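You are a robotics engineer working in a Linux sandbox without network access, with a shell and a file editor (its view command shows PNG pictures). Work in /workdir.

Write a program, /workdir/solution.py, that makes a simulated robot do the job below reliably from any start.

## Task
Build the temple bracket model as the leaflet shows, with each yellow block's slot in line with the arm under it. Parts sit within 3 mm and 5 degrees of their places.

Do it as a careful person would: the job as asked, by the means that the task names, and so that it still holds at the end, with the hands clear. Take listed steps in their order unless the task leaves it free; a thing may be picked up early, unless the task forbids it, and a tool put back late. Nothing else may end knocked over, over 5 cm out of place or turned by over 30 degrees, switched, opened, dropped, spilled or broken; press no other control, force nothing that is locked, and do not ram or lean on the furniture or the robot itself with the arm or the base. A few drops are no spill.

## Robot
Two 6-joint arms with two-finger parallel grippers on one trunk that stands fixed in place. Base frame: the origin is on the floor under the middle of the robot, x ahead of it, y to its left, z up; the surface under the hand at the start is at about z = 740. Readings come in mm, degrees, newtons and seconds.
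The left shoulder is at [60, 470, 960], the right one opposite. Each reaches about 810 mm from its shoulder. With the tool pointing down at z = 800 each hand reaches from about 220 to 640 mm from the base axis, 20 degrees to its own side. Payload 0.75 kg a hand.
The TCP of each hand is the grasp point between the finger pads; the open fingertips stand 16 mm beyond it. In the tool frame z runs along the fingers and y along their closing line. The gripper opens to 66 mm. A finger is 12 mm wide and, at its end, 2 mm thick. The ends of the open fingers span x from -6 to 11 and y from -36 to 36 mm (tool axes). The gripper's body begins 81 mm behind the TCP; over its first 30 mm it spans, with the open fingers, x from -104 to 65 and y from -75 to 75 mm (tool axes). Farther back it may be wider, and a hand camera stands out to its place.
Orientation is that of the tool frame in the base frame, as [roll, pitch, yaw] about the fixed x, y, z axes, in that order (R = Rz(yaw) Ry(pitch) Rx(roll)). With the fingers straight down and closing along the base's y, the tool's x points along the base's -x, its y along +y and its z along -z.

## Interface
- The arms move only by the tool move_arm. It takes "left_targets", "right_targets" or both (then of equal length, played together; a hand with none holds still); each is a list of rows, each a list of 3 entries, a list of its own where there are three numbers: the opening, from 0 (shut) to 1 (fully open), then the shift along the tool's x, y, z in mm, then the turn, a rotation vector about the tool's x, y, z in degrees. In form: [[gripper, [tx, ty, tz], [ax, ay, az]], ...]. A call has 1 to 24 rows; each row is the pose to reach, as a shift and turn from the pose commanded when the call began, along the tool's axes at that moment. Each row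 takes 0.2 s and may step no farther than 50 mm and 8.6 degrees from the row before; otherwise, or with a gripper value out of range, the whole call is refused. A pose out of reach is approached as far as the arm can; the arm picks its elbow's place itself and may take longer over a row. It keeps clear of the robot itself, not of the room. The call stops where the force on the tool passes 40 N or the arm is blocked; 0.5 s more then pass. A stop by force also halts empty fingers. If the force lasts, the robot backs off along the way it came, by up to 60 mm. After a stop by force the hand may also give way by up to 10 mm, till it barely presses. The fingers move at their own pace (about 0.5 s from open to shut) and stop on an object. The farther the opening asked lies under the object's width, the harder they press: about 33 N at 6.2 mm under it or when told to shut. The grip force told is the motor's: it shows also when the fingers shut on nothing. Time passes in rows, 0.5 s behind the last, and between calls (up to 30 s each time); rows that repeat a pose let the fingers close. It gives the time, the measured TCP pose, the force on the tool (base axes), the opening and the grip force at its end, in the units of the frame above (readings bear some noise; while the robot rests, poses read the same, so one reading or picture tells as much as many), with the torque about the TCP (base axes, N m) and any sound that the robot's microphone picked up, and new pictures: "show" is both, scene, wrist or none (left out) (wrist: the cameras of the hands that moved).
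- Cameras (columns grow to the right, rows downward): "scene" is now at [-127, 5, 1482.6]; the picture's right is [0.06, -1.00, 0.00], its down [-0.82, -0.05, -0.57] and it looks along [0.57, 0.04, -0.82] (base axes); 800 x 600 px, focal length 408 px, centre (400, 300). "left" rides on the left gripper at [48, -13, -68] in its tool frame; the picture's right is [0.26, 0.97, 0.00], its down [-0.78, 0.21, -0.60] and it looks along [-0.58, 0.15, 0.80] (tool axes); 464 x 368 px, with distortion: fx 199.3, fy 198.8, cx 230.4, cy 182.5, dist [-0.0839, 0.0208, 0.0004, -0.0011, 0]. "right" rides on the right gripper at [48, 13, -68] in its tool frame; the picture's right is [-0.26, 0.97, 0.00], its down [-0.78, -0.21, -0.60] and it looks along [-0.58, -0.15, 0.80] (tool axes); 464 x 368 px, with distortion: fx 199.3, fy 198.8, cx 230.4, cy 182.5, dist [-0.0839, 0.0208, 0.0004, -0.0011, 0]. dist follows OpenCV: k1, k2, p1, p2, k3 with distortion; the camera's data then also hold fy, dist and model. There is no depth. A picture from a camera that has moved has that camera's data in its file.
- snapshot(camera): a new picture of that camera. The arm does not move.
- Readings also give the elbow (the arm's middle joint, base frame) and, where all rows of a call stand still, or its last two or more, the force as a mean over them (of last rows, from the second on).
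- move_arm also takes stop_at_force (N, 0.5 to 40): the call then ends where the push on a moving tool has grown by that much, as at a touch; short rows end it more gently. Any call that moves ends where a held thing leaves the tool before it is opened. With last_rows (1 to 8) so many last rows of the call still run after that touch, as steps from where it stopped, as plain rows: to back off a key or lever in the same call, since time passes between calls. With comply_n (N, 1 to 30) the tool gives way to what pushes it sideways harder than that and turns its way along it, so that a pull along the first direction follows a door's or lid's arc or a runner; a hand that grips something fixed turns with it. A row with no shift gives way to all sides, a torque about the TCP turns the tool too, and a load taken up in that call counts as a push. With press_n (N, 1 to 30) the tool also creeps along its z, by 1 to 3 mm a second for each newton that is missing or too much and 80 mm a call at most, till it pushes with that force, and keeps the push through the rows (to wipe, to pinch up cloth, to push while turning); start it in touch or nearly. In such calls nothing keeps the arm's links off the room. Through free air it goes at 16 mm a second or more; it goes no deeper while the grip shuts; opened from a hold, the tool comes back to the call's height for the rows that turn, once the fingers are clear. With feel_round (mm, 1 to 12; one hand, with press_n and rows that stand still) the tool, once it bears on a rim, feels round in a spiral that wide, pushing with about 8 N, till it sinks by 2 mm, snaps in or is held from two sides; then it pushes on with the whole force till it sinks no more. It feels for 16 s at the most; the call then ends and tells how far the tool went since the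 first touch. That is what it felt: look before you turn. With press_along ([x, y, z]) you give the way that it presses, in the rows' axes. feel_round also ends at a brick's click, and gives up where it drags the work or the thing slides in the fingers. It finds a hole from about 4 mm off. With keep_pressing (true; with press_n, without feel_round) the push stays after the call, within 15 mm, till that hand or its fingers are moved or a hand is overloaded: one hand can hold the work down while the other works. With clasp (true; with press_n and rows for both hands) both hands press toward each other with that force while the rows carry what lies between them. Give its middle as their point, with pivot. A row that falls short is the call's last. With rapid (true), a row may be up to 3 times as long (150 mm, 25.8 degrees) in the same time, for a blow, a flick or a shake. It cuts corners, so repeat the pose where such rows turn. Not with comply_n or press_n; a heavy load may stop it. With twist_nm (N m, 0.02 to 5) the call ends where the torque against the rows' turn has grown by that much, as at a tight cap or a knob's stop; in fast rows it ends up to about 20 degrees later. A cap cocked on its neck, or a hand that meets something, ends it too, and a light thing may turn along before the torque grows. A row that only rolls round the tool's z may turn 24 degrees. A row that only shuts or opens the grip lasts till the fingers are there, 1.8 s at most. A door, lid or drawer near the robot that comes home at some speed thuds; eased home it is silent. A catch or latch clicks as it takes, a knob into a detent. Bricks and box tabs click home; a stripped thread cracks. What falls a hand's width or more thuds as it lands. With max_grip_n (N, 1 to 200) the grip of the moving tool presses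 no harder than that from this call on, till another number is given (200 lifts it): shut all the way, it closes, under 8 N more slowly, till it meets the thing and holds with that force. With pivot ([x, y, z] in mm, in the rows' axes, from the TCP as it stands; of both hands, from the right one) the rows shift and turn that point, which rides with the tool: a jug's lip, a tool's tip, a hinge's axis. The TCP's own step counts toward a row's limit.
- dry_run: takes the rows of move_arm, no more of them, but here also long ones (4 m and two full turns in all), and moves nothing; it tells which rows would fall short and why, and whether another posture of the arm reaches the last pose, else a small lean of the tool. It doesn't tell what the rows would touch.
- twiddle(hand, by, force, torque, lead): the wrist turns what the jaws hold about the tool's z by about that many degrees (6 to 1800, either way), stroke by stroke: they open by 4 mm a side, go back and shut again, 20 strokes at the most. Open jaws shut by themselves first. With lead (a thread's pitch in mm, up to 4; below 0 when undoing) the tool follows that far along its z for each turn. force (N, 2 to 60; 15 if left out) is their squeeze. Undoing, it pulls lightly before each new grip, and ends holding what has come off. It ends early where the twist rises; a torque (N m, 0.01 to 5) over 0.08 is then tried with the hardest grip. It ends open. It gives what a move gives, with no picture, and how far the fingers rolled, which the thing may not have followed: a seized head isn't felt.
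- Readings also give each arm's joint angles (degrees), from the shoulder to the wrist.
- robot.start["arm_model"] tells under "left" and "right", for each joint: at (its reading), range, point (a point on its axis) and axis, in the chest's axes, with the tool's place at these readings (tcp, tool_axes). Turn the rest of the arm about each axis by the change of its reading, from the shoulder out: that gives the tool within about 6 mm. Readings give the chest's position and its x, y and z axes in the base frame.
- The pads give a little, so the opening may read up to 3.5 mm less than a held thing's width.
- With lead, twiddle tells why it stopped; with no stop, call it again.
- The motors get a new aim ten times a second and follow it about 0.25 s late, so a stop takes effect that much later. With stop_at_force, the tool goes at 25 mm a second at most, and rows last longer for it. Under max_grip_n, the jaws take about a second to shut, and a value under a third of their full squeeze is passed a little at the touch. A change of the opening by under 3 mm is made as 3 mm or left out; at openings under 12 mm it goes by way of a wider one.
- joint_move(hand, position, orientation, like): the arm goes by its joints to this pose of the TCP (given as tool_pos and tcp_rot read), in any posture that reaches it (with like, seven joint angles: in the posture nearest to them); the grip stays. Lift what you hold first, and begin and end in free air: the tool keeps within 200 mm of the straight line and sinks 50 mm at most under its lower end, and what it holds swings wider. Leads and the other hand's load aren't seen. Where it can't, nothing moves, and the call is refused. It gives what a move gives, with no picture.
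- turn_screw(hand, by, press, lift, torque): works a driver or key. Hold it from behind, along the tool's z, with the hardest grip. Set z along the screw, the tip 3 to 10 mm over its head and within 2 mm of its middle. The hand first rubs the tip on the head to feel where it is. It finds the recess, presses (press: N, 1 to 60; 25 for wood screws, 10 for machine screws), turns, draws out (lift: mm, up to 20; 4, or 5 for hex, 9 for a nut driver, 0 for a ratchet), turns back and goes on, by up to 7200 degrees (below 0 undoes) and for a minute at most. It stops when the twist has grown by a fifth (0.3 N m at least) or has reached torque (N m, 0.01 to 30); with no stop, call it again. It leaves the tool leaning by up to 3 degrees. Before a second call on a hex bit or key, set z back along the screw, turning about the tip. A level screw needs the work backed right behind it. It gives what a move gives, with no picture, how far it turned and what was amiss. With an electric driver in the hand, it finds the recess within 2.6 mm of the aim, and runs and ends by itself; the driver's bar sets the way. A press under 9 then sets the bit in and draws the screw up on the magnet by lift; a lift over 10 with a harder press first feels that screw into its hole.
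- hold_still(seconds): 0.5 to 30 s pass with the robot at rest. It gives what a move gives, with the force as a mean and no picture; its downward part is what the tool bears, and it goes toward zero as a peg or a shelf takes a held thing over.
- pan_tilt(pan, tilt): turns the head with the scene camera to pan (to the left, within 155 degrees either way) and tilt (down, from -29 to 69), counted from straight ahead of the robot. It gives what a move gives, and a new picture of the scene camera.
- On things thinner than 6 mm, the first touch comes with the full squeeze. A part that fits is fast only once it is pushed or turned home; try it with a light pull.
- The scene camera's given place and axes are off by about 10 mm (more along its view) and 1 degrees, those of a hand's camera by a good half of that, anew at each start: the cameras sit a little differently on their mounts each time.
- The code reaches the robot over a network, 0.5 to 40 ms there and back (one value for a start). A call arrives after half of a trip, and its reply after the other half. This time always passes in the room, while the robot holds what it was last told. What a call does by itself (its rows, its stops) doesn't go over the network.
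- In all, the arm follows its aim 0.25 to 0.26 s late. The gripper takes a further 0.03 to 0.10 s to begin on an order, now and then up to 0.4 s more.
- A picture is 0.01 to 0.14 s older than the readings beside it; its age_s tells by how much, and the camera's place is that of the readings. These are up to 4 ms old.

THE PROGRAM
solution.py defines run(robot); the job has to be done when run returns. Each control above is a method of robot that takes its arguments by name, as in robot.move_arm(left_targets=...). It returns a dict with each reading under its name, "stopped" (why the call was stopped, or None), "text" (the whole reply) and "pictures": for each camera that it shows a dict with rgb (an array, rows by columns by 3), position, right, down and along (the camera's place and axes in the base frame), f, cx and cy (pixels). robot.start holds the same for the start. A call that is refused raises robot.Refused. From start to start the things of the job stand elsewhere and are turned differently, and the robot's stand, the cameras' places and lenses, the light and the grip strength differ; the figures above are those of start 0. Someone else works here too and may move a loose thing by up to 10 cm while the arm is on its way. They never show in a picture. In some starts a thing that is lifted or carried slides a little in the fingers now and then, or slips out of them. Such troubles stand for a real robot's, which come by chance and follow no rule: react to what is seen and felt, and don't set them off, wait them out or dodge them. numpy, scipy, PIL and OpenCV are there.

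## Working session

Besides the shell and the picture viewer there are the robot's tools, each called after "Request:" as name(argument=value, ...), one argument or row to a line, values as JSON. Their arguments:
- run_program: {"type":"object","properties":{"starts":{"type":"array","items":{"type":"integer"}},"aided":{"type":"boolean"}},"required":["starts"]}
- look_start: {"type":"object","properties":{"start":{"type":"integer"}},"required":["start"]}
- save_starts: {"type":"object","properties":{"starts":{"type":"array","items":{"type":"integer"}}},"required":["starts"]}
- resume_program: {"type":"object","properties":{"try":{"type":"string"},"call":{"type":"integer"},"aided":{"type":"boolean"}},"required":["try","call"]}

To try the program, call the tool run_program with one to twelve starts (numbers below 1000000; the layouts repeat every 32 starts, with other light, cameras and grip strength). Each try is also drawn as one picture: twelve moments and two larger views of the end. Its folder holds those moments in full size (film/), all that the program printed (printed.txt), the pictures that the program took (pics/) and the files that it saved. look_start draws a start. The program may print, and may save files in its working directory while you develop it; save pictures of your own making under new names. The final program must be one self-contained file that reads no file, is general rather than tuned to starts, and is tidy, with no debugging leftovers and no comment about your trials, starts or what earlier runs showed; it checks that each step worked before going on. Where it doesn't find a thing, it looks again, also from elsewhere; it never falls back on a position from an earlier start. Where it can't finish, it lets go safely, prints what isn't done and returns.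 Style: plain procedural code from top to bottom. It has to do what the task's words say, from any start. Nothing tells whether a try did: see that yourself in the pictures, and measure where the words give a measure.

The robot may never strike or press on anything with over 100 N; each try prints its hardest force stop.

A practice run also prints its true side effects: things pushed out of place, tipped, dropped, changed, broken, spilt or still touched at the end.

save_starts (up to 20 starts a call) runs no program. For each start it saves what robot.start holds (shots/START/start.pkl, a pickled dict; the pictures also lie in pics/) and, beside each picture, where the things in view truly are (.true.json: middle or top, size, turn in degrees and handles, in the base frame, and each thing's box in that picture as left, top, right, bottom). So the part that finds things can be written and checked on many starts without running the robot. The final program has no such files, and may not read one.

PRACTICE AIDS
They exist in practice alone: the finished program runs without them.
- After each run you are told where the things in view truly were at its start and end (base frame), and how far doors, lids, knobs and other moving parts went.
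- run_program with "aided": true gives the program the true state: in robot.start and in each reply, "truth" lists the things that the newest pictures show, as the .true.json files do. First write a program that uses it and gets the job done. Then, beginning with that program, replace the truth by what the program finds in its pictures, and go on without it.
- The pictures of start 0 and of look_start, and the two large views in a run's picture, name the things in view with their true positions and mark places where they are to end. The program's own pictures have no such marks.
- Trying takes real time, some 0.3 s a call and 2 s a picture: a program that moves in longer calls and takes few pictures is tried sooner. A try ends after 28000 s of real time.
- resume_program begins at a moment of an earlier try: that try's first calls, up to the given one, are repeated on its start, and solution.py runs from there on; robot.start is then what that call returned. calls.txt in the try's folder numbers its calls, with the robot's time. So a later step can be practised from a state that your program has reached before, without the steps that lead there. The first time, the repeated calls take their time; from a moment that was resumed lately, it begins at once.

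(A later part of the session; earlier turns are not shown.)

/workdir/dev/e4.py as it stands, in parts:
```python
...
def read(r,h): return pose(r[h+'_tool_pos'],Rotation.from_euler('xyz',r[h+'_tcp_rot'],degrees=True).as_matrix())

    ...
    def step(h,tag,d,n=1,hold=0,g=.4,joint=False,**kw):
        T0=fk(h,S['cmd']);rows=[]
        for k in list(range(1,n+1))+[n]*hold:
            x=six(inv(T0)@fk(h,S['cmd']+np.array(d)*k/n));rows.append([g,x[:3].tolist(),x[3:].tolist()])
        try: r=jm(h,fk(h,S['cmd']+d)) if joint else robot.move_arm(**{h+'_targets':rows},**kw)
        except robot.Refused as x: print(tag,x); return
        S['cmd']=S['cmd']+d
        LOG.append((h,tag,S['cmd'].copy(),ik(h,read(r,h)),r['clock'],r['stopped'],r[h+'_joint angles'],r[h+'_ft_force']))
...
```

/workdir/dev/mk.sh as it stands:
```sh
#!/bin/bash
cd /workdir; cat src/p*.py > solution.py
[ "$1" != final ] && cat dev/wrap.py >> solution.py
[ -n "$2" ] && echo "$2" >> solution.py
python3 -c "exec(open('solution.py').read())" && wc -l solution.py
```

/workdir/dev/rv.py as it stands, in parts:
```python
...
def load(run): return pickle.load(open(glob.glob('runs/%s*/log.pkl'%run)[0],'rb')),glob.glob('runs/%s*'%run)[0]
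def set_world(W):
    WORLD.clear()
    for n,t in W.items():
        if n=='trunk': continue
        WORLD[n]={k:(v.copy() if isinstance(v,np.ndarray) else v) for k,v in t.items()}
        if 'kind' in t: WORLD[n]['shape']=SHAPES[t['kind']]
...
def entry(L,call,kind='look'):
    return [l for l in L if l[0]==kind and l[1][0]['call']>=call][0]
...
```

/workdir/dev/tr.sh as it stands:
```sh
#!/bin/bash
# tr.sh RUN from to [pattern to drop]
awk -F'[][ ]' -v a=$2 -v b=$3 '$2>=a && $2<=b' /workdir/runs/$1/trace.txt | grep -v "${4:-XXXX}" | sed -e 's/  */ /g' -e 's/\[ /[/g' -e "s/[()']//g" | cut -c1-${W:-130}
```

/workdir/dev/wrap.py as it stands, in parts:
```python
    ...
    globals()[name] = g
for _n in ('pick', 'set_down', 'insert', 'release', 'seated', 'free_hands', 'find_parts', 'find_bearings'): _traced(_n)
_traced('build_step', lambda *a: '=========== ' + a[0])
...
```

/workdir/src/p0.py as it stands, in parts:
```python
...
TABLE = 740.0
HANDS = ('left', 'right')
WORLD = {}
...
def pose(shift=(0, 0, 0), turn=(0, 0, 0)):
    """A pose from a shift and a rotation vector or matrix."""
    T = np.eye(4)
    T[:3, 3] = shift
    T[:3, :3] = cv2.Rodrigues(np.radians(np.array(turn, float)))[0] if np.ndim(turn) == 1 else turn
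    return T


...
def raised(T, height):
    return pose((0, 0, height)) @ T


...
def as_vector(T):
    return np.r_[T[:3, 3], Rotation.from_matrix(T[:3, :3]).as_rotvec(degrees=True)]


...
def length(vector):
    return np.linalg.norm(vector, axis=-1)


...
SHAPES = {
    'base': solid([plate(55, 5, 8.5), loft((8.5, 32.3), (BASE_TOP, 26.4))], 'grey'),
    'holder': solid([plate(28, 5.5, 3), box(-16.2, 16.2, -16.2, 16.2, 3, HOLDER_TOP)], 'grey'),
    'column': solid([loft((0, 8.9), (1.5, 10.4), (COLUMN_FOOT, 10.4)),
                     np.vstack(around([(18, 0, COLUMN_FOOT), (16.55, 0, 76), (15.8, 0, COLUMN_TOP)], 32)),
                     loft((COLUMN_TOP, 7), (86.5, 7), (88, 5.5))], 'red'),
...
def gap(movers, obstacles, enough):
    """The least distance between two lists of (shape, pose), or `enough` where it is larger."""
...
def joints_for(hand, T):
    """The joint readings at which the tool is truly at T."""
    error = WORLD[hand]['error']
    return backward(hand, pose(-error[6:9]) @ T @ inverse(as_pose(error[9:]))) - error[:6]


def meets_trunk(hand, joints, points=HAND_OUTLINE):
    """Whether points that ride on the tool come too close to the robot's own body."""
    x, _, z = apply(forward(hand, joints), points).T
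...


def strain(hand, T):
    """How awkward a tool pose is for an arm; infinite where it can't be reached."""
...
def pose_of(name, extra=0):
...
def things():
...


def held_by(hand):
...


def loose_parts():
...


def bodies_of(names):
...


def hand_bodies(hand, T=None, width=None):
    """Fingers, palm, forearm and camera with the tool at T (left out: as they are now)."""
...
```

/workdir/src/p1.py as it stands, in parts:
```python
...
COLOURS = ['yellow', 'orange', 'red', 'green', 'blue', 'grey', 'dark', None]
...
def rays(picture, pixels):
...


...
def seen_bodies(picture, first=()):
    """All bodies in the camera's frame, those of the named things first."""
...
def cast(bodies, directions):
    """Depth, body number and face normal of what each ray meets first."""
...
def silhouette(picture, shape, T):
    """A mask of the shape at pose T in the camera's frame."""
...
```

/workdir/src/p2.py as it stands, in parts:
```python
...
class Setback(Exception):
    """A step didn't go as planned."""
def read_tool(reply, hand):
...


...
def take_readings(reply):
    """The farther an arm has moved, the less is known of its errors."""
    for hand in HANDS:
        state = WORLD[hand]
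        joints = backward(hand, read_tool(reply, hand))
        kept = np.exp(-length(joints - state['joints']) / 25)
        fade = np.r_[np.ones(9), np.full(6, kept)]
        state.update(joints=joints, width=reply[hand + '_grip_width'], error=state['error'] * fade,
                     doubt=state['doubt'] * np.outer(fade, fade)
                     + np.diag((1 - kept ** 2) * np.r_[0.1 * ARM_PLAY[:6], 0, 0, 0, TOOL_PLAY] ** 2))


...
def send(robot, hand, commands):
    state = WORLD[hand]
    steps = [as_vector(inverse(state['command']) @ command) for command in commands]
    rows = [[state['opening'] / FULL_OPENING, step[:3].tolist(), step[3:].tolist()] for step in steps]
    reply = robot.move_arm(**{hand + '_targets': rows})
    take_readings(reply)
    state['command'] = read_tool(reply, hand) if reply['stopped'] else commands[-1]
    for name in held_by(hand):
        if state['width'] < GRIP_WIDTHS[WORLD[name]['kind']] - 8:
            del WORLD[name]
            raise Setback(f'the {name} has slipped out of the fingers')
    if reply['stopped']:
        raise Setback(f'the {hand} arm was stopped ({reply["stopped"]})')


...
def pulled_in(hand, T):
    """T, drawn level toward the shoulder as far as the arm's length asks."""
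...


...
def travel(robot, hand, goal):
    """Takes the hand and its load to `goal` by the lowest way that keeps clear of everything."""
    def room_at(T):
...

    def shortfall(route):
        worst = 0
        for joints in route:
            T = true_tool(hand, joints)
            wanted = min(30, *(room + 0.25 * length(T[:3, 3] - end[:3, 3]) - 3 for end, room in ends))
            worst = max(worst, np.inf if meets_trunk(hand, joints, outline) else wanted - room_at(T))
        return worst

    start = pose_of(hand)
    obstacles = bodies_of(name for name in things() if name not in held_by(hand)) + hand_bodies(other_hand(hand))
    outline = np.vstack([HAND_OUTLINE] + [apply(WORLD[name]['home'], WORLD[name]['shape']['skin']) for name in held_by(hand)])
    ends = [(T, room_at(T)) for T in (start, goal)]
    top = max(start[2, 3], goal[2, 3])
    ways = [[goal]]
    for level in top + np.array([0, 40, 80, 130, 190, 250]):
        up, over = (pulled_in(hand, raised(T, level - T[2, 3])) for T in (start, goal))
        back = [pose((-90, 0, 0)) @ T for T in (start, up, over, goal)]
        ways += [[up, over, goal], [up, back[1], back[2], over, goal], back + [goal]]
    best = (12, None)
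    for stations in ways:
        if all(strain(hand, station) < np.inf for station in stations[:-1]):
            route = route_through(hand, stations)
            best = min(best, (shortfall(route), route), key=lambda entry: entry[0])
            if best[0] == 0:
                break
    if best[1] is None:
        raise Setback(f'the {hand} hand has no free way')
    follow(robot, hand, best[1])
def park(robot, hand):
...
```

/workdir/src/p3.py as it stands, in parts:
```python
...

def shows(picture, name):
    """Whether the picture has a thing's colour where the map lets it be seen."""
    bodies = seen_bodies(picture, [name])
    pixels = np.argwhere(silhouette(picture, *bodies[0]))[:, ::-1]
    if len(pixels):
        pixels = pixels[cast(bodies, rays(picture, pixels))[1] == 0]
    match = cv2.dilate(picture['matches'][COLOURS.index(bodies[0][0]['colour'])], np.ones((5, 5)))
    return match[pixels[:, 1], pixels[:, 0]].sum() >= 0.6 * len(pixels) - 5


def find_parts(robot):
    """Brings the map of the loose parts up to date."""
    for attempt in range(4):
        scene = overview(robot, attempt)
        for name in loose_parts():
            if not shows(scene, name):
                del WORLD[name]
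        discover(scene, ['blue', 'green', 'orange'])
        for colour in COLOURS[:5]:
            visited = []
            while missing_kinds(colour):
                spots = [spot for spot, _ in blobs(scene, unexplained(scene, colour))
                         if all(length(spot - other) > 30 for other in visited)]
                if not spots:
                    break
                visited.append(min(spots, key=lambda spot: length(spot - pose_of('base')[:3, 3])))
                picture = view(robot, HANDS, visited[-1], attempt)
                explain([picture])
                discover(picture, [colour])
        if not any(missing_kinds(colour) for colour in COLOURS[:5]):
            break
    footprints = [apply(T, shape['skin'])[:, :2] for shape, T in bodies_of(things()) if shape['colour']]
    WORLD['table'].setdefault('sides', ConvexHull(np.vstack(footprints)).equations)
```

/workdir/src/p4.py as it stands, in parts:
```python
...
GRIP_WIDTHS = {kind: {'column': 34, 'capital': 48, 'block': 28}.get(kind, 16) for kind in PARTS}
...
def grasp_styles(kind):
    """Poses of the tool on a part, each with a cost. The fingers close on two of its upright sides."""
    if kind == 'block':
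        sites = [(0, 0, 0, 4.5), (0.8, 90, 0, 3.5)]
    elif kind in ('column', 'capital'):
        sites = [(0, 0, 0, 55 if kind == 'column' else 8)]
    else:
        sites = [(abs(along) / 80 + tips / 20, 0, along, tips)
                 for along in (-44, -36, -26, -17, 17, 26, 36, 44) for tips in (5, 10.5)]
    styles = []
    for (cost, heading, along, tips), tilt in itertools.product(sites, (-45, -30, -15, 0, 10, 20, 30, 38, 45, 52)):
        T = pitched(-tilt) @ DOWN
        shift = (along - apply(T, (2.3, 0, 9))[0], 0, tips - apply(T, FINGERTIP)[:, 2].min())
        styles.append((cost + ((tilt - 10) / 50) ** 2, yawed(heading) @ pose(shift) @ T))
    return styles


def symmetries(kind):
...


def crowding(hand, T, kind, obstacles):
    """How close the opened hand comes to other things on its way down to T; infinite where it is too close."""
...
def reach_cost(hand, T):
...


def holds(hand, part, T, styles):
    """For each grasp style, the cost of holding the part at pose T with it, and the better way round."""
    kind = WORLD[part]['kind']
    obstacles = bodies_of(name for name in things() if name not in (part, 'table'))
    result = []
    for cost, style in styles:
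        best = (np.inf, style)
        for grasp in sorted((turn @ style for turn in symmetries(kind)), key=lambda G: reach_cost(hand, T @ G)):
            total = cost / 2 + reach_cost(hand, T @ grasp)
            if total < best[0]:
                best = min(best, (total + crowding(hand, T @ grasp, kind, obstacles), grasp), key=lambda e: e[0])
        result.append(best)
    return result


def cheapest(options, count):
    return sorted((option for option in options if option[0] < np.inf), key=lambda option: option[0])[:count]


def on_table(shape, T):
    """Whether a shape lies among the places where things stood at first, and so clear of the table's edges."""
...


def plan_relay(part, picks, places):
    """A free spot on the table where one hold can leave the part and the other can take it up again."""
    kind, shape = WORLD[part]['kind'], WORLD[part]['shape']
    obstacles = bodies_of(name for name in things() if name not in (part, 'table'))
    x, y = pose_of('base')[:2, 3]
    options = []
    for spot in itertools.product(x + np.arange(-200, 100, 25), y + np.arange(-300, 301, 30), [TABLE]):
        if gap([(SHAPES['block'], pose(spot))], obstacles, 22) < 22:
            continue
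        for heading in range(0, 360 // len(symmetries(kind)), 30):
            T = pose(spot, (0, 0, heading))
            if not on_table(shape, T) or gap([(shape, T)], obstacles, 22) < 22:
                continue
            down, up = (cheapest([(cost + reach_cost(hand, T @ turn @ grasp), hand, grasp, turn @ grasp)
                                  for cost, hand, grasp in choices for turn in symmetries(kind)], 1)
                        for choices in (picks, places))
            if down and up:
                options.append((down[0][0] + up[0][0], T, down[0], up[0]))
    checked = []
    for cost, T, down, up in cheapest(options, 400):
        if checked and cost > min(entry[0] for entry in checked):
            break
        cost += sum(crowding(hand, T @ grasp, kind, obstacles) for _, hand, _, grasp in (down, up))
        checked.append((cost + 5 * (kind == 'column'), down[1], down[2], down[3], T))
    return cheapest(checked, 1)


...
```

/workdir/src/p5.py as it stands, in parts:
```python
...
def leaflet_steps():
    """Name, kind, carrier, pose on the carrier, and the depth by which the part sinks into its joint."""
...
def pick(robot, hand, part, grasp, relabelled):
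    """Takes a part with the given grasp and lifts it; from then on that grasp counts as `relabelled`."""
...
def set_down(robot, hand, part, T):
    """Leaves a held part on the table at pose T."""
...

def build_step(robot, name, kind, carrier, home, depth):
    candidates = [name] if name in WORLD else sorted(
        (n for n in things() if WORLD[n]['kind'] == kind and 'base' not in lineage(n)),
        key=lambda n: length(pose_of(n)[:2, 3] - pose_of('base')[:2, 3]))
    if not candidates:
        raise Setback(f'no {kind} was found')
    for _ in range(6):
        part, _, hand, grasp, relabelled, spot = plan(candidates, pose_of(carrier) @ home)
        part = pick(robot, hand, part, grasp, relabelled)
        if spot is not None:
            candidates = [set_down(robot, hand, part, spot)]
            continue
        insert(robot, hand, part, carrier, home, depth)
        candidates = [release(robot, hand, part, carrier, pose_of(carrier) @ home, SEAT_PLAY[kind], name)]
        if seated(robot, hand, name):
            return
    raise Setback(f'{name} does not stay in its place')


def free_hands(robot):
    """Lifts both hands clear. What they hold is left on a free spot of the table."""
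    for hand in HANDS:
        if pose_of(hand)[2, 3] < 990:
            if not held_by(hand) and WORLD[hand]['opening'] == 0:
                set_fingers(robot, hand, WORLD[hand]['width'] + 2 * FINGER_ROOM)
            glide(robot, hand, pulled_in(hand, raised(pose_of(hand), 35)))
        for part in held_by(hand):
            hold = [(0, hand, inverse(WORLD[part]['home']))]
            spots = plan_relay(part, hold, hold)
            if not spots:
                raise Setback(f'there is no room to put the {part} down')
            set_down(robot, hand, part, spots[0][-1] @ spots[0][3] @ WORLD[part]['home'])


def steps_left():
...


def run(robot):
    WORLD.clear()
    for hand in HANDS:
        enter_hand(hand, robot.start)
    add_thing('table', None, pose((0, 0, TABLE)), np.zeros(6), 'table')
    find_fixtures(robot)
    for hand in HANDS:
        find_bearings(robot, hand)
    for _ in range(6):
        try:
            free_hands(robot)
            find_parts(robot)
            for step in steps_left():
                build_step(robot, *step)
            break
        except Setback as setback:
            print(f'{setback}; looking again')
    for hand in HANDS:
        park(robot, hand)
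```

View /workdir/pics/a.png

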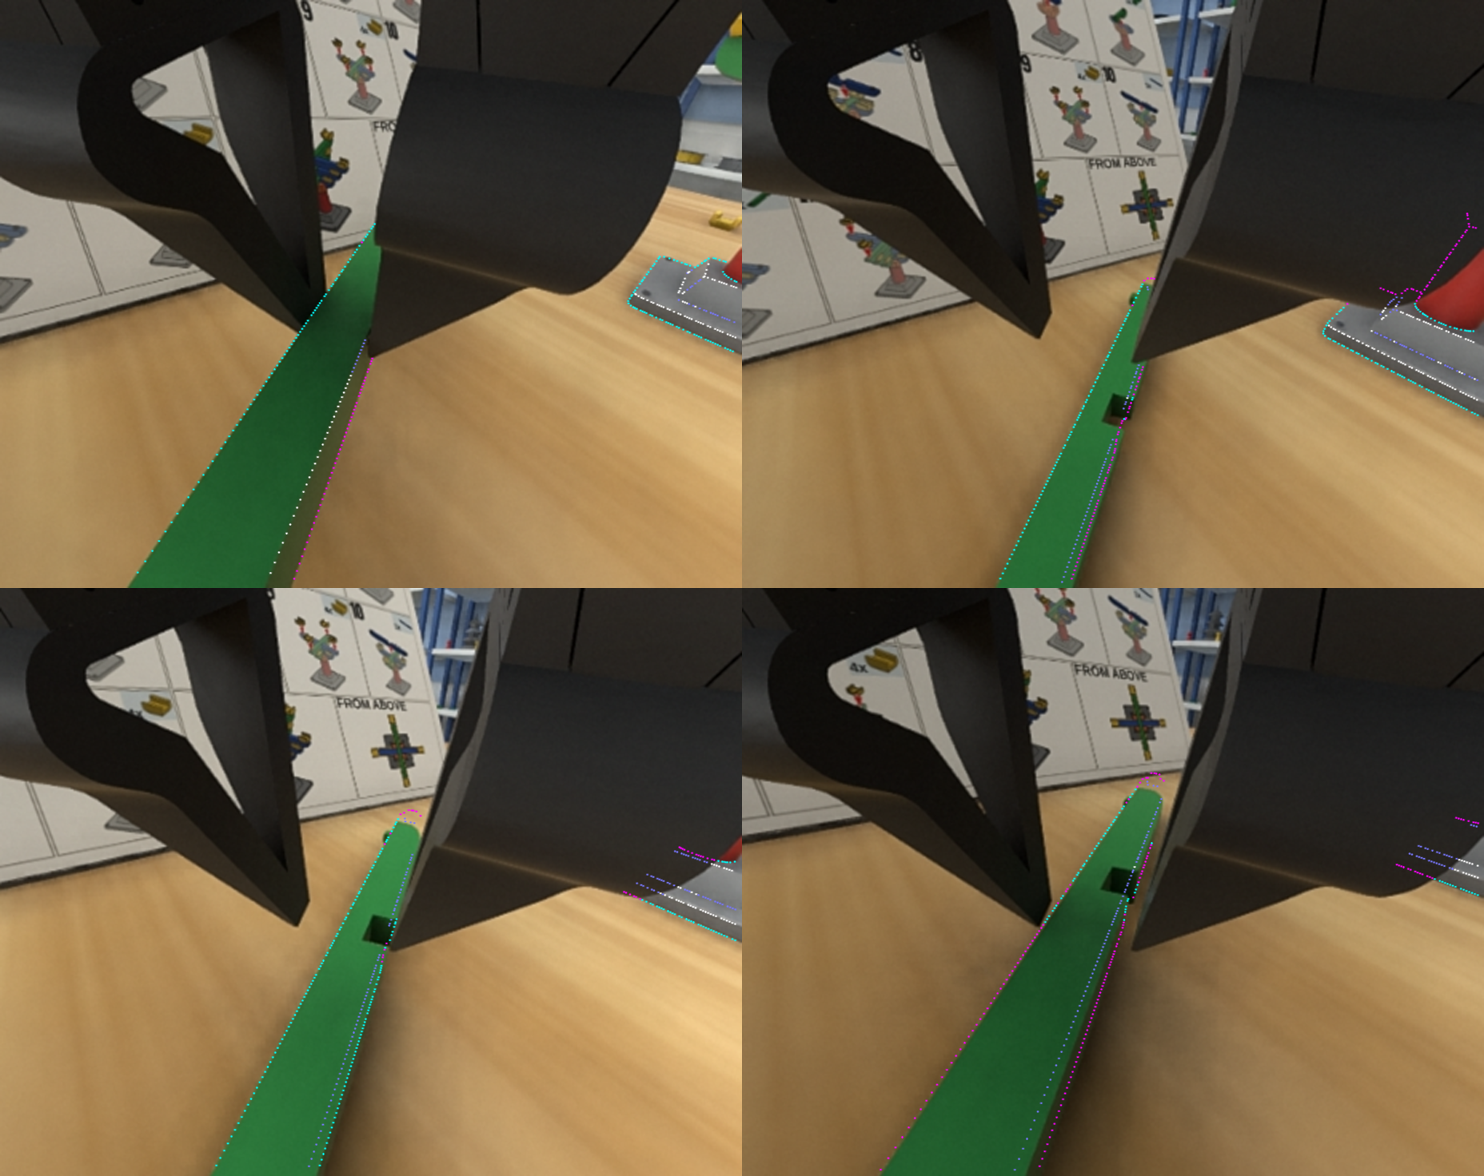

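```bash
cd /workdir && grep -E "discover" runs/020_start2/trace.txt | head -12 | cut -c1-330; grep " plan " runs/020_start2/trace.txt | sed -e 's/  */ /g' | cut -c1-140 | tail -16; cat > dev/x1.py <<'E'
from rv import *
L,d=load(sys.argv[1])
l=[l for l in L if l[0]=='plan' and l[1]>=int(sys.argv[2])][0]
set_world(l[2]); c,seat=l[3],l[4]
print(c,[as_vector(pose_of(n))[[0,1,5]] for n in c],'seat',as_vector(seat), 'leaflet',as_vector(pose_of('leaflet')))
st=grasp_styles(WORLD[c[0]]['kind'])
for h in HANDS:
    for lab,T in (('seat',seat),('part',pose_of(c[0]))):
        r=holds(h,c[0],T,st); print(h,lab,[(i,round(x[0],1)) for i,x in enumerate(r) if x[0]<np.inf][:30])
E
python3 dev/x1.py 020_start2 613;python3 dev/x1.py 020_start13 498
```

```text
[6 10]   discover scene [('column1', '[ 335.8 -243.6   12. ]')]
[6 10]   discover scene [('lB1', '[489.7 195.6  84. ]'), ('mB1', '[363.  168.4  90. ]'), ('sB1', '[301.2  23.8  96. ]'), ('lG1', '[560.4 243.1  96. ]'), ('mG1', '[418.2 142.6  78. ]'), ('sG1', '[275.8 152.6  90. ]'), ('capital1', '[ 305.6 -367.7   75. ]')]
[22 44]   discover scene []
[25 50]   discover right [('k1', '[ 606.5 -240.7   74.9]'), ('k2', '[ 440.9 -220.6   97.8]'), ('k3', '[ 530.6 -370.6   85.4]'), ('k4', '[ 457.1 -326.    82.8]'), ('k5', '[ 507.7 -296.4   90.9]'), ('k6', '[ 395.  -319.4   71.4]'), ('k7', '[ 425.4 -376.2   76.8]')]
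[27 54]   discover right [('k8', '[ 663.1 -186.9   54. ]'), ('k9', '[ 670.4 -127.6   87.1]'), ('k10', '[ 611.8 -322.2   99.2]')]
[30 60]   discover right [('k11', '[ 336.8 -443.9  114.4]'), ('k12', '[ 400.4 -455.4   87.2]')]
[617 762]   discover scene []
[618 764]   discover scene []
[619 765]   discover scene []
[620 766]   discover scene []
[621 768]   discover scene []
[622 769]   discover scene []
[138 192] plan block 2 [ 443.9 -219.4 97.4] cost 0.1 right tcp [-0.9 0. 22. ] z [ 0.3 0. -0.9] relay None 0.2s
[163 225] plan block 1 [ 608.2 -239.7 74.4] cost 0.0 right tcp [ 0.7 0. 21.5] z [ 0.2 0. -1. ] relay None 0.2s
[189 253] plan block 8 [ 666.1 -186.6 53.7] cost 0.8 right tcp [-2.5 0. 22. ] z [ 0.5 0. -0.9] relay None 0.2s
[214 278] plan block 5 [ 509.8 -294. 90.2] cost 0.0 right tcp [-0.7 0. 21.5] z [-0.2 0. -1. ] relay None 0.2s
[243 314] plan middle blue 1 [365.9 165. 90.1] cost 1.3 right tcp [-20.7 0. 27.6] z [ 0.6 0. -0.8] relay None 1.6s
[281 351] plan middle green 1 [419.3 137.1 78.3] cost 3.5 left tcp [48.7 -0. 27. ] z [-0.7 0. -0.7] relay None 1.6s
[318 399] plan block 4 [ 460.1 -324.3 83.5] cost 0.3 right tcp [ 2.5 -0. 22. ] z [-0.5 0. -0.9] relay None 0.2s
[345 436] plan block 6 [ 397.8 -317.8 70.5] cost 0.0 right tcp [ 2.3 0. 20.5] z [ 0. 0. -1.] relay None 0.2s
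[376 469] plan block 10 [ 614.2 -322.4 99.4] cost 0.2 right tcp [-2.5 0. 22. ] z [ 0.5 0. -0.9] relay None 0.2s
[404 499] plan block 3 [ 533. -369.6 84.5] cost 0.0 right tcp [ 0.7 0. 21.5] z [ 0.2 0. -1. ] relay None 0.2s
[436 534] plan long blue 1 [482.7 190.5 83.6] cost 1.0 left tcp [29.7 -0. 22.1] z [-0.6 0. -0.8] relay None 1.5s
[471 575] plan long green 1 [555.6 235.9 95.7] cost 2.0 left tcp [16.3 -0. 22. ] z [-0.2 0. -1. ] relay [339.5 83. 60. ] 2.5s
[491 605] plan long green 1 [340.5 85.9 60.2] cost 0.6 right tcp [-25.3 0. 22. ] z [ 0.2 0. -1. ] relay None 1.5s
[525 646] plan block 7 [ 427. -372.8 76.6] cost 1.1 right tcp [ 3.7 -0. 21.6] z [-0.6 0. -0.8] relay None 0.1s
[551 677] plan block 12 [ 402.4 -453.7 87.1] cost 0.0 right tcp [-0.7 0. 21.5] z [-0.2 0. -1. ] relay None 0.2s
[582 713] plan block 11 [ 339.5 -443.1 114.6] cost 1.3 right tcp [ 3.7 -0. 21.6] z [-0.6 0. -0.8] relay None 0.2s
['block 9'] [array([ 673.68, -127.46,   86.33])] seat [385.44 -66.9  924.84  -0.02  -0.02  -0.02] leaflet [629.05 243.76 740.     0.     0.     2.  ]
left seat [(0, np.float64(0.7)), (7, np.float64(0.7)), (8, np.float64(0.4)), (9, np.float64(0.4)), (10, np.float64(2.2)), (11, np.float64(1.8)), (15, np.float64(2.0)), (16, np.float64(1.4)), (17, np.float64(1.5)), (18, np.float64(1.6)), (19, np.float64(2.0))]
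left part []
right seat [(0, np.float64(0.6)), (1, np.float64(0.3)), (2, np.float64(0.1)), (3, np.float64(0.0)), (4, np.float64(0.0)), (5, np.float64(0.0)), (6, np.float64(0.1)), (7, np.float64(0.2)), (8, np.float64(0.2)), (9, np.float64(0.4)), (10, np.float64(2.1)), (11, np.float64(1.7)), (12, np.float64(1.5)), (13, np.float64(1.4)), (14, np.float64(1.3)), (15, np.float64(1.4)), (16, np.float64(1.4)), (17, np.float64(1.5)), (18, np.float64(1.6)), (19, np.float64(1.9))]
right part []
['long green 1'] [array([568.57, -32.02,  96.2 ])] seat [ 463.07 -172.68  904.94    0.34   -0.02    0.15] leaflet [690.89  29.04 740.     0.     0.    -4.  ]
left seat []
left part []
right seat [(1, np.float64(1.2)), (2, np.float64(0.6)), (3, np.float64(0.5)), (4, np.float64(0.5)), (5, np.float64(0.5)), (6, np.float64(0.7)), (7, np.float64(0.9)), (8, np.float64(1.0)), (9, np.float64(1.3)), (11, np.float64(0.9)), (12, np.float64(0.7)), (13, np.float64(0.6)), (14, np.float64(0.5)), (15, np.float64(0.6)), (16, np.float64(0.6)), (17, np.float64(0.7)), (18, np.float64(0.8)), (19, np.float64(0.9)), (21, np.float64(1.3)), (22, np.float64(0.5)), (23, np.float64(0.4)), (24, np.float64(0.4)), (25, np.float64(0.4)), (26, np.float64(0.4)), (27, np.float64(0.5)), (28, np.float64(0.6)), (29, np.float64(0.8)), (30, np.float64(3.3)), (31, np.float64(0.9)), (32, np.float64(0.6))]
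right part []
```

```bash
cd /workdir && dev/tr.sh 020_start1 674 702 'nudge\|glide' | head -30;  grep " plan " runs/020_start1/trace.txt | sed -e 's/  */ /g' | cut -c1-140 | head -30
```

```text
[674 844] look l, [-0.2 -0. 0.2 0.1 -0.1 -0.1] 0.4s lG:77/0.97
[674 844] misfit [0.2 -0.3 0.2 0.1 -0. -0. ] side 0.3
[674 844] build_step =========== the far block on the long green
[674 844] plan block 2 [445.8 -311.2 91.5] cost 4.2 right tcp [0.7 0. 21.5] z [0.2 0. -1. ] relay [300.5 -58. 150. ] 2.1s
[674 844] pick 
[674 844] travel left, [230. 470. 1010.], [0.2 -20.9 117.9 -2.2 82.5 -0.5]
[676 852] travel right, [445.7 -310.5 806. ], [15.4 39.8 89.7 16. 49.4 -82.2]
[679 857] look r, [2.3 -1.1 -0.6 0.5 -0. 0. ] 0.3s k2:78/0.92
[683 860] look r, [0.1 -0.3 -0.2 0.1 0.1 0.1] 0.3s k2:83/0.95 k12:21/0.13
[685 861] look r, [0.1 -0. -0.2 -0. -0. -0.1] 0.1s 
[688 864] look r, [0.6 0.1 -0.1 -0. -0.1 -0.1] 0.3s k12:26/0.57 k1:89/1.00
[688 864] set_down 
[688 864] travel right, [300.2 -57.8 791.4], [52.1 51.3 71.4 15.2 60.6 -102.3]
[691 872] look r, [0.5 -0.2 1.4 0.1 -0.1 -0.1] 0.2s base:67/0.66 k1:88/1.00
[693 874] release 
[697 878] look r, [0.2 -0.5 0.4 0. -0.2 -0. ] 0.2s base:71/0.67 k1:68/1.00
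[697 878] plan block 1 [300.8 -57.4 151. ] cost 1.9 left tcp [4.7 -0. 21. ] z [-0.7 0. -0.7] relay None 0.2s
[697 878] pick 
[697 878] travel right, [230. -470. 1010.], [-1.5 -20. 117.3 3.1 83.9 0.9]
[700 889] travel left, [296.7 -55.1 805.5], [-73. 53.7 76.4 64.3 32.5 -97.9]
[700 889] SETBACK in travel the left hand has no free way
[700 889] SETBACK in pick the left hand has no free way
[700 889] SETBACK in build_step the left hand has no free way
[700 889] free_hands 
[700 889] find_parts 
[701 890] discover scene []
[701 890] build_step =========== the far block on the long green
[701 890] plan block 1 [300.8 -57.4 151. ] cost 1.9 left tcp [4.7 -0. 21. ] z [-0.7 0. -0.7] relay None 0.2s
[701 890] pick 
[701 890] travel left, [296.7 -55.1 805.5], [-73. 53.7 76.4 64.3 32.5 -97.9]
[32 62] plan column 1 [ 298.9 -145.9 -0.3] cost 0.2 right tcp [-2.5 0. 72.5] z [ 0.5 0. -0.9] relay None 0.1s
[76 104] plan capital 1 [ 304.2 -267.2 1.8] cost 0.4 right tcp [-0. -2.5 25.5] z [ 0. 0.5 -0.9] relay None 0.1s
[115 143] plan short blue 1 [349.5 29.5 76.4] cost 1.0 right tcp [-44.9 0. 22.5] z [ 0.3 0. -0.9] relay None 1.4s
[141 172] plan short green 1 [330.1 160. 75.7] cost 0.8 left tcp [-43.3 0. 22. ] z [ 0.2 0. -1. ] relay None 1.6s
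[179 215] plan block 7 [474.9 -94.7 93.1] cost 1.7 right tcp [-4.6 0. 20.6] z [ 0.3 -0. -1. ] relay [300.5 -58. 0. ] 0.9s
[204 262] plan block 7 [299.1 -57.9 0.5] cost 0.2 left tcp [-2.5 0. 22. ] z [ 0.5 0. -0.9] relay None 0.2s
[235 305] plan block 8 [406. -92.5 122.4] cost 0.2 right tcp [-2.5 0. 22. ] z [ 0.5 0. -0.9] relay None 0.2s
[263 339] plan block 6 [600.8 -64.9 114.5] cost 4.8 right tcp [ 0. 3.7 20.6] z [-0. -0.6 -0.8] relay [300.5 -28. 60. ] 0.7s
[285 369] plan block 6 [301.3 -27.6 60.4] cost 0.0 left tcp [-0.7 0. 21.5] z [-0.2 0. -1. ] relay None 0.2s
[315 408] plan block 9 [ 583.9 -115.8 86.2] cost 1.5 right tcp [-4.7 0. 21. ] z [ 0.7 0. -0.7] relay None 0.2s
[352 455] plan middle blue 1 [322. 317.7 82.8] cost 1.1 left tcp [17.9 -0. 28. ] z [-0.3 0. -0.9] relay None 1.5s
[382 492] plan middle green 1 [380.1 293.6 90.4] cost 2.3 left tcp [26.9 -0. 28. ] z [-0.3 0. -0.9] relay None 1.5s
[422 534] plan block 5 [ 458.1 -187.3 65.1] cost 1.9 right tcp [ 0.7 0. 21.5] z [ 0.2 0. -1. ] relay [300.5 -58. 0. ] 1.4s
[449 570] plan block 5 [302.7 -59.1 0.6] cost 0.5 left tcp [-3.7 0. 21.6] z [ 0.6 0. -0.8] relay None 0.2s
[479 609] plan block 11 [ 577.9 -173.9 73.1] cost 0.1 right tcp [-0.9 0. 22. ] z [ 0.3 0. -0.9] relay None 0.2s
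[508 646] plan block 3 [ 380.3 -200.4 112.4] cost 1.5 right tcp [ 0.7 0. 21.5] z [ 0.2 0. -1. ] relay [300.5 -58. 0. ] 1.8s
[530 677] plan block 3 [300.1 -59.2 0. ] cost 0.0 left tcp [ 0.7 0. 21.5] z [ 0.2 0. -1. ] relay None 0.2s
[565 722] plan block 1 [ 397.9 -301. 112.3] cost 0.2 right tcp [ 2.5 -0. 22. ] z [-0.5 0. -0.9] relay None 0.2s
[592 756] plan long blue 1 [429.7 263.1 88.6] cost 0.5 left tcp [17.9 -0. 22.5] z [-0.3 0. -0.9] relay None 1.6s
[627 797] plan long green 1 [510.3 239.4 105.4] cost 0.6 left tcp [26.9 -0. 22.5] z [-0.3 0. -0.9] relay None 1.4s
[674 844] plan block 2 [ 445.8 -311.2 91.5] cost 4.2 right tcp [ 0.7 0. 21.5] z [ 0.2 0. -1. ] relay [300.5 -58. 150. ] 2.1s
[697 878] plan block 1 [300.8 -57.4 151. ] cost 1.9 left tcp [ 4.7 -0. 21. ] z [-0.7 0. -0.7] relay None 0.2s
[701 890] plan block 1 [300.8 -57.4 151. ] cost 1.9 left tcp [ 4.7 -0. 21. ] z [-0.7 0. -0.7] relay None 0.2s
[702 892] plan block 1 [300.8 -57.4 151. ] cost 1.9 left tcp [ 4.7 -0. 21. ] z [-0.7 0. -0.7] relay None 0.2s
[703 894] plan block 1 [300.8 -57.4 151. ] cost 1.9 left tcp [ 4.7 -0. 21. ] z [-0.7 0. -0.7] relay None 0.2s
[704 896] plan block 1 [300.8 -57.4 151. ] cost 1.9 left tcp [ 4.7 -0. 21. ] z [-0.7 0. -0.7] relay None 0.2s
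[705 898] plan block 1 [300.8 -57.4 151. ] cost 1.9 left tcp [ 4.7 -0. 21. ] z [-0.7 0. -0.7] relay None 0.2s
```

```bash
cd /workdir && cat > dev/x2.py <<'E'
from rv import *
L,d=load(sys.argv[1])
l=[l for l in L if l[0]=='call' and l[2]=='travel' and l[1]>=int(sys.argv[2])][0]
set_world(l[3]); hand,goal=l[4]
print(hand,as_vector(pose_of(hand)),as_vector(goal),joints_for(hand,goal),strain(hand,goal))
names=[n for n in things() if n not in held_by(hand)]
for lev in (0,40,80,130,190,250):
    T=pulled_in(hand,raised(goal,lev)); b=hand_bodies(hand,T,40)
    print(lev,T[:3,3],joints_for(hand,T),'%.1f'%strain(hand,T),[(k,n,round(gap([b[k]],bodies_of([n]),30))) for k in range(5) for n in names if gap([b[k]],bodies_of([n]),30)<30])
import time
t=time.time()
try: travel(None,hand,goal)
except Exception as e: print(repr(e))
print(time.time()-t)
E
python3 dev/x2.py 020_start1 700
```

```text
left [ 229.3   468.55 1009.2    -0.09 -179.92    0.36] [296.66 -55.07 805.48  34.01 131.45 -14.09] [-73.04  53.73  76.4   64.28  32.53 -97.86] 0.035547525555334955
0 [296.66 -55.07 805.48] [-73.04  53.73  76.4   64.28  32.53 -97.86] 0.0 [(0, 'block 1', 24), (1, 'block 1', 24), (2, 'the long green', 26)]
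40 [296.66 -55.07 845.48] [-73.04  49.    76.25  57.79  34.72 -90.04] 0.0 [(2, 'the long green', 16)]
80 [296.66 -55.07 885.48] [-73.04  44.81  75.07  51.7   37.64 -82.47] 0.0 [(0, 'the long green', 29)]
130 [296.66 -55.07 935.48] [-73.04  40.47  72.12  45.02  42.27 -73.73] 0.0 []
190 [296.66 -55.07 995.48] [-73.04  36.76  66.27  38.58  49.14 -64.47] 0.0 []
250 [ 296.66  -55.07 1055.48] [-73.04  35.    57.52  33.74  57.38 -56.34] 0.0 []
Setback('the left hand has no free way')
0.35425233840942383
```

```bash
cd /workdir && python3 - <<'E'
s=open('src/p2.py').read()
s=s.replace("""    state['command'] = read_tool(reply, hand) if reply['stopped'] else commands[-1]
""","""    state['command'] = None if reply['stopped'] else commands[-1]
""")
s=s.replace("""            worst = max(worst, np.inf if meets_trunk(hand, joints, outline) else wanted - room_at(T))
        return worst
""","""            worst = max(worst, 1 if meets_trunk(hand, joints, outline) else (wanted - room_at(T)) / (max(wanted, 0) + 3))
            if worst > best[0]:
                break
        return worst
""")
a=s.index("    top = max(start[2, 3], goal[2, 3])"); b=s.index("    for stations in ways:")
s=s[:a]+"""    exits, entries = ([[T], [T, T @ pose((0, 0, -70))], [T, pose((-90, 0, 0)) @ T]] for T in (start, goal))
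    ways = [[goal]]
    for rise, out, back in itertools.product((0, 40, 80, 130, 190, 250), exits, entries):
        level = max(out[-1][2, 3], back[-1][2, 3]) + rise
        ways.append(out[1:] + [pulled_in(hand, raised(T, level - T[2, 3])) for T in (out[-1], back[-1])] + back[::-1])
    best = (0.7, None)
"""+s[b:]
open('src/p2.py','w').write(s)

s=open('src/p3.py').read()
a=s.index("def shows("); b=s.index("def find_parts")
s=s[:a]+'''def is_gone(picture, name):
    """Whether a thing's colour is missing at a place that the picture shows well."""
    bodies = seen_bodies(picture, [name])
    pixels = np.argwhere(silhouette(picture, *bodies[0]))[:, ::-1]
    if not len(pixels):
        return False
    seen = pixels[cast(bodies, rays(picture, pixels))[1] == 0]
    match = cv2.dilate(picture['matches'][COLOURS.index(bodies[0][0]['colour'])], np.ones((5, 5)))
    return len(seen) > 0.4 * len(pixels) and match[seen[:, 1], seen[:, 0]].mean() < 0.55


'''+s[b:]
s=s.replace("if not shows(scene, name):","if is_gone(scene, name):")
open('src/p3.py','w').write(s)

s=open('src/p4.py').read()
a=s.index("def holds("); b=s.index("def cheapest")
s=s[:a]+'''def bodies_besides(part):
    return bodies_of(name for name in things() if name not in (part, 'table'))


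def holds(hand, kind, T, obstacles):
    """For each grasp style, the cost of holding a part at pose T with it, the hand, and the better way round."""
    for cost, style in grasp_styles(kind):
        best = (np.inf, hand, style)
        for grasp in sorted((turn @ style for turn in symmetries(kind)), key=lambda G: reach_cost(hand, T @ G)):
            total = cost / 2 + reach_cost(hand, T @ grasp)
            if total < best[0]:
                best = min(best, (total + crowding(hand, T @ grasp, kind, obstacles), hand, grasp), key=lambda e: e[0])
        yield best


def all_holds(part, T):
    return [hold for hand in HANDS for hold in holds(hand, WORLD[part]['kind'], T, bodies_besides(part))]


'''+s[b:]
a=s.index("def plan_relay")
s=s[:a]+'''def plan_relay(part, picks, places, later=()):
    """A free spot on the table where one hold can leave the part and the other can take it up again, also
    when the `later` bodies have been added."""
    kind, shape = WORLD[part]['kind'], WORLD[part]['shape']
    obstacles = bodies_besides(part)
    x, y = pose_of('base')[:2, 3]
    options = []
    for spot in itertools.product(x + np.arange(-200, 100, 25), y + np.arange(-390, 391, 30), [TABLE]):
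        if gap([(SHAPES['block'], pose(spot))], obstacles, 22) < 22:
            continue
        for heading in range(0, 360 // len(symmetries(kind)), 30):
            T = pose(spot, (0, 0, heading))
            if not on_table(shape, T) or gap([(shape, T)], obstacles, 22) < 22:
                continue
            down, up = (cheapest([(cost + reach_cost(hand, T @ turn @ grasp), hand, grasp, turn @ grasp)
                                  for cost, hand, grasp in choices for turn in symmetries(kind)], 1)
                        for choices in (picks, places))
            if down and up:
                options.append((down[0][0] + up[0][0], T, down[0], up[0]))
    checked = []
    for cost, T, down, up in cheapest(options, 400):
        if checked and cost > min(entry[0] for entry in checked):
            break
        cost += crowding(down[1], T @ down[3], kind, obstacles) + crowding(up[1], T @ up[3], kind, obstacles + list(later))
        checked.append((cost + 5 * (kind == 'column'), down[1], down[2], down[3], T))
    return cheapest(checked, 1)


def plan(candidates, seat):
    """The next carry toward a seat: part, cost, hand, the grasps before and after, and a spot to stop at or None."""
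    at_seat = all_holds(candidates[0], seat)
    places = cheapest(at_seat, 4)
    for part in candidates:
        at_part = all_holds(part, pose_of(part))
        picks = cheapest(at_part, 3)
        plans = cheapest([(taken[0] + left[0], *taken[1:], left[2], None) for taken, left in zip(at_part, at_seat)], 1)
        if picks and places and not (plans and plans[0][0] < picks[0][0] + places[0][0] + 1.5):
            plans += [(cost + 1.5, *rest) for cost, *rest in plan_relay(part, picks, places)]
        if plans:
            return (part,) + tuple(cheapest(plans, 1)[0])
    raise Setback('no grasp is free')


def model_before(kind):
    """The model's bodies as they will stand when the last part of a kind is due."""
    poses, bodies, before = {'base': pose_of('base')}, [], []
    for name, own, carrier, home, _ in leaflet_steps():
        before = list(bodies) if own == kind else before
        poses[name] = poses[carrier] @ home
        bodies.append((SHAPES[own], poses[name]))
    return before


def gets_hemmed_in(part):
    """Whether the growing model will leave no easy grasp on a loose part."""
    kind = WORLD[part]['kind']
    obstacles = model_before(kind) + bodies_of(['leaflet', 'base'])
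    return not any(cost < 2.5 for hand in HANDS for cost, *_ in holds(hand, kind, pose_of(part), obstacles))
'''
open('src/p4.py','w').write(s)

s=open('src/p5.py').read()
s=s.replace('''def build_step(robot, name''','''def make_room(robot, due):
    """Moves the parts that the growing model would hem in to open spots, as soon as there are any."""
    for part in loose_parts():
        kind = WORLD[part]['kind']
        if kind != due and gets_hemmed_in(part):
            picks = cheapest(all_holds(part, pose_of(part)), 3)
            later = [(0, hand, cheapest(grasp_styles(kind), 1)[0][1]) for hand in HANDS]
            for cost, hand, grasp, relabelled, spot in plan_relay(part, picks, later, model_before(kind)):
                if cost < picks[0][0] + 1.5:
                    set_down(robot, hand, pick(robot, hand, part, grasp, relabelled), spot)


def build_step(robot, name''')
s=s.replace("""        key=lambda n: length(pose_of(n)[:2, 3] - pose_of('base')[:2, 3]))""","""        key=lambda n: (not gets_hemmed_in(n), length(pose_of(n)[:2, 3] - pose_of('base')[:2, 3])))""")
s=s.replace("""                build_step(robot, *step)
""","""                make_room(robot, step[1])
                build_step(robot, *step)
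""")
s=s.replace("""    for hand in HANDS:
        park(robot, hand)""","""    free_hands(robot)
    for hand in HANDS:
        park(robot, hand)""")
open('src/p5.py','w').write(s)
s=open('dev/wrap.py').read()
s=s.replace("for _n in ('pick',","for _n in ('make_room', 'pick',")
open('dev/wrap.py','w').write(s)
E
python3 dev/x2.py 020_start1 700 | tail -2
cat > dev/x3.py <<'E'
from rv import *
L,d=load(sys.argv[1])
for l in [l for l in L if l[0]=='plan'][::int(sys.argv[2])]:
    set_world(l[2]); t=time.time()
    for part in loose_parts():
        kind=WORLD[part]['kind']
        if gets_hemmed_in(part):
            picks = cheapest(all_holds(part, pose_of(part)), 3)
            later = [(0, hand, cheapest(grasp_styles(kind), 1)[0][1]) for hand in HANDS]
            r=plan_relay(part, picks, later, model_before(kind))
            print(l[1],part,pose_of(part)[:2,3],[round(p[0],1) for p in picks],[(round(x[0],1),x[1],as_vector(x[4])[[0,1,5]]) for x in r])
    print(l[1],'%.1fs'%(time.time()-t))
E
python3 dev/x3.py 020_start13 3; python3 dev/x3.py 020_start2 6
```

```text
AttributeError("'NoneType' object has no attribute 'move_arm'")
0.8671834468841553
31 long green 1 [568.12 -30.77] [] []
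31 block 3 [ 470.81 -262.78] [np.float64(0.0), np.float64(0.0), np.float64(0.0)] [(np.float64(0.0), 'right', array([ 537.5, -472. ,    0. ]))]
31 1.5s
118 long green 1 [569.75 -31.28] [] []
118 block 3 [ 469.94 -262.03] [np.float64(0.7), np.float64(0.9), np.float64(1.1)] [(np.float64(0.7), 'right', array([ 462.5, -502. ,   90. ]))]
118 1.8s
205 long green 1 [567.62 -31.19] [] []
205 0.8s
288 long green 1 [568.8  -31.19] [] []
288 0.7s
381 long green 1 [567.73 -33.02] [] []
381 0.8s
458 long green 1 [566.6 -30.1] [] []
458 0.8s
503 long green 1 [568.57 -32.02] [] []
503 0.8s
506 long green 1 [568.57 -32.02] [] []
506 0.9s
30 block 9 [ 670.4  -127.63] [np.float64(1.6), np.float64(1.8)] [(np.float64(2.0), 'right', array([ 289.5, -127. ,   90. ]))]
30 1.1s
189 block 9 [ 673.44 -127.3 ] [] []
189 0.8s
376 block 9 [ 673.01 -126.52] [] []
376 1.0s
551 block 9 [ 671.85 -127.51] [] []
551 1.3s
```

```bash
cd /workdir && cat > dev/x4.py <<'E'
from rv import *
L,d=load(sys.argv[1])
l=[l for l in L if l[0]=='plan' and l[1]>=int(sys.argv[2])][0]
set_world(l[2]); part=sys.argv[3]; kind=WORLD[part]['kind']; T=pose_of(part)
print({n:as_vector(pose_of(n))[[0,1,5]].round().tolist() for n in things() if length(pose_of(n)[:2,3]-T[:2,3])<200})
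k=0
for hand in HANDS:
  for cost,style in grasp_styles(kind):
    for turn in symmetries(kind):
        G=T@turn@style; r=reach_cost(hand,G)
        if r<np.inf:
            b=hand_bodies(hand,G,GRIP_WIDTHS[kind]+12); k+=1
            if k%int(sys.argv[4])==0: print(hand,G[:3,3].round(),G[:3,2],'%.1f %.1f'%(r,crowding(hand,G,kind,bodies_besides(part))),[(j,n,round(gap([b[j]],bodies_of([n]),8))) for j in range(5) for n in things() if n!=part and gap([b[j]],bodies_of([n]),8)<(6 if j>1 else 1)])
E
python3 dev/x4.py 020_start13 31 'long green 1' 1
```

```text
{'leaflet': [691.0, 29.0, -4.0], 'base': [462.0, -172.0, -0.0], 'long blue 1': [478.0, 98.0, 94.0], 'long green 1': [568.0, -31.0, 96.0]}
```

```bash
cd /workdir && python3 - <<'E'
s=open('src/p4.py').read()
s=s.replace("""        sites = [(abs(along) / 80 + tips / 20, 0, along, tips)
                 for along in (-44, -36, -26, -17, 17, 26, 36, 44) for tips in (5, 10.5)]""","""        sites = [(along / 100 + (along / 60) ** 4 + tips / 20, 0, side * along, tips)
                 for along in (17, 26, 36, 44, 60, 76, 92) if along < SHAPES[kind]['high'][0]
                 for side in (1, -1) for tips in (5, 10.5)]""")
open('src/p4.py','w').write(s)
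E
python3 dev/x3.py 020_start13 4; dev/mk.sh
```

```text
31 block 3 [ 470.81 -262.78] [np.float64(0.0), np.float64(0.0), np.float64(0.0)] [(np.float64(0.0), 'right', array([ 537.5, -472. ,    0. ]))]
31 1.1s
148 block 3 [ 468.33 -261.9 ] [np.float64(0.7), np.float64(0.9), np.float64(1.1)] [(np.float64(0.7), 'right', array([ 462.5, -502. ,   90. ]))]
148 1.4s
262 0.3s
381 0.3s
498 0.2s
505 0.2s
1567 solution.py
```

```bash
cd /workdir && python3 - <<'E'
s=open('src/p4.py').read()
a=s.index("def model_before")
s=s[:a]+'''def model_before(step):
    """The model's bodies as they will stand when a step is due."""
    poses, bodies = {'base': pose_of('base')}, []
    for name, kind, carrier, home, _ in itertools.takewhile(lambda other: other[0] != step[0], leaflet_steps()):
        poses[name] = poses[carrier] @ home
        bodies.append((SHAPES[kind], poses[name]))
    return bodies


def hemmed_in(part, step):
    """Whether the model will have left no easy grasp on a loose part when a step is due."""
    obstacles = model_before(step) + bodies_of(['leaflet', 'base'])
    return not any(cost < 2.5 for hand in HANDS for cost, *_ in holds(hand, WORLD[part]['kind'], pose_of(part), obstacles))
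'''
open('src/p4.py','w').write(s)
s=open('src/p5.py').read()
s=s.replace('''def make_room(robot, due):''','''def make_room(robot):''')
s=s.replace('''        if kind != due and gets_hemmed_in(part):''','''        due = [step for step in steps_left() if step[1] == kind]
        if due and kind != steps_left()[0][1] and hemmed_in(part, due[0]):''')
s=s.replace("later, model_before(kind))","later, model_before(due[-1]))")
s=s.replace("not gets_hemmed_in(n)","not hemmed_in(n, leaflet_steps()[-1])")
s=s.replace("make_room(robot, step[1])","make_room(robot)")
open('src/p5.py','w').write(s)
E
dev/mk.sh
cat > dev/sum.sh <<'E'
#!/bin/bash
# sum.sh RUNPREFIX : setbacks of each start with the step they were in
for d in /workdir/runs/$1*; do echo "== $(basename $d) $(tail -1 $d/printed.txt)"
awk '/=====/{step=$0; sub(/.*=== the /,"",step); sub(/ block on the /,"\/",step)} /SETBACK in/{m=$0; sub(/.*SETBACK in [a-z_]* /,"",m); if ($1!=last) print "  " $1, "<" step ">", $5, m; last=$1} /SOUND|Error/{print "  " substr($0,1,150)}' $d/trace.txt | head -${2:-8} | cut -c1-150; done
E
chmod +x dev/sum.sh
```

```text
1566 solution.py
```

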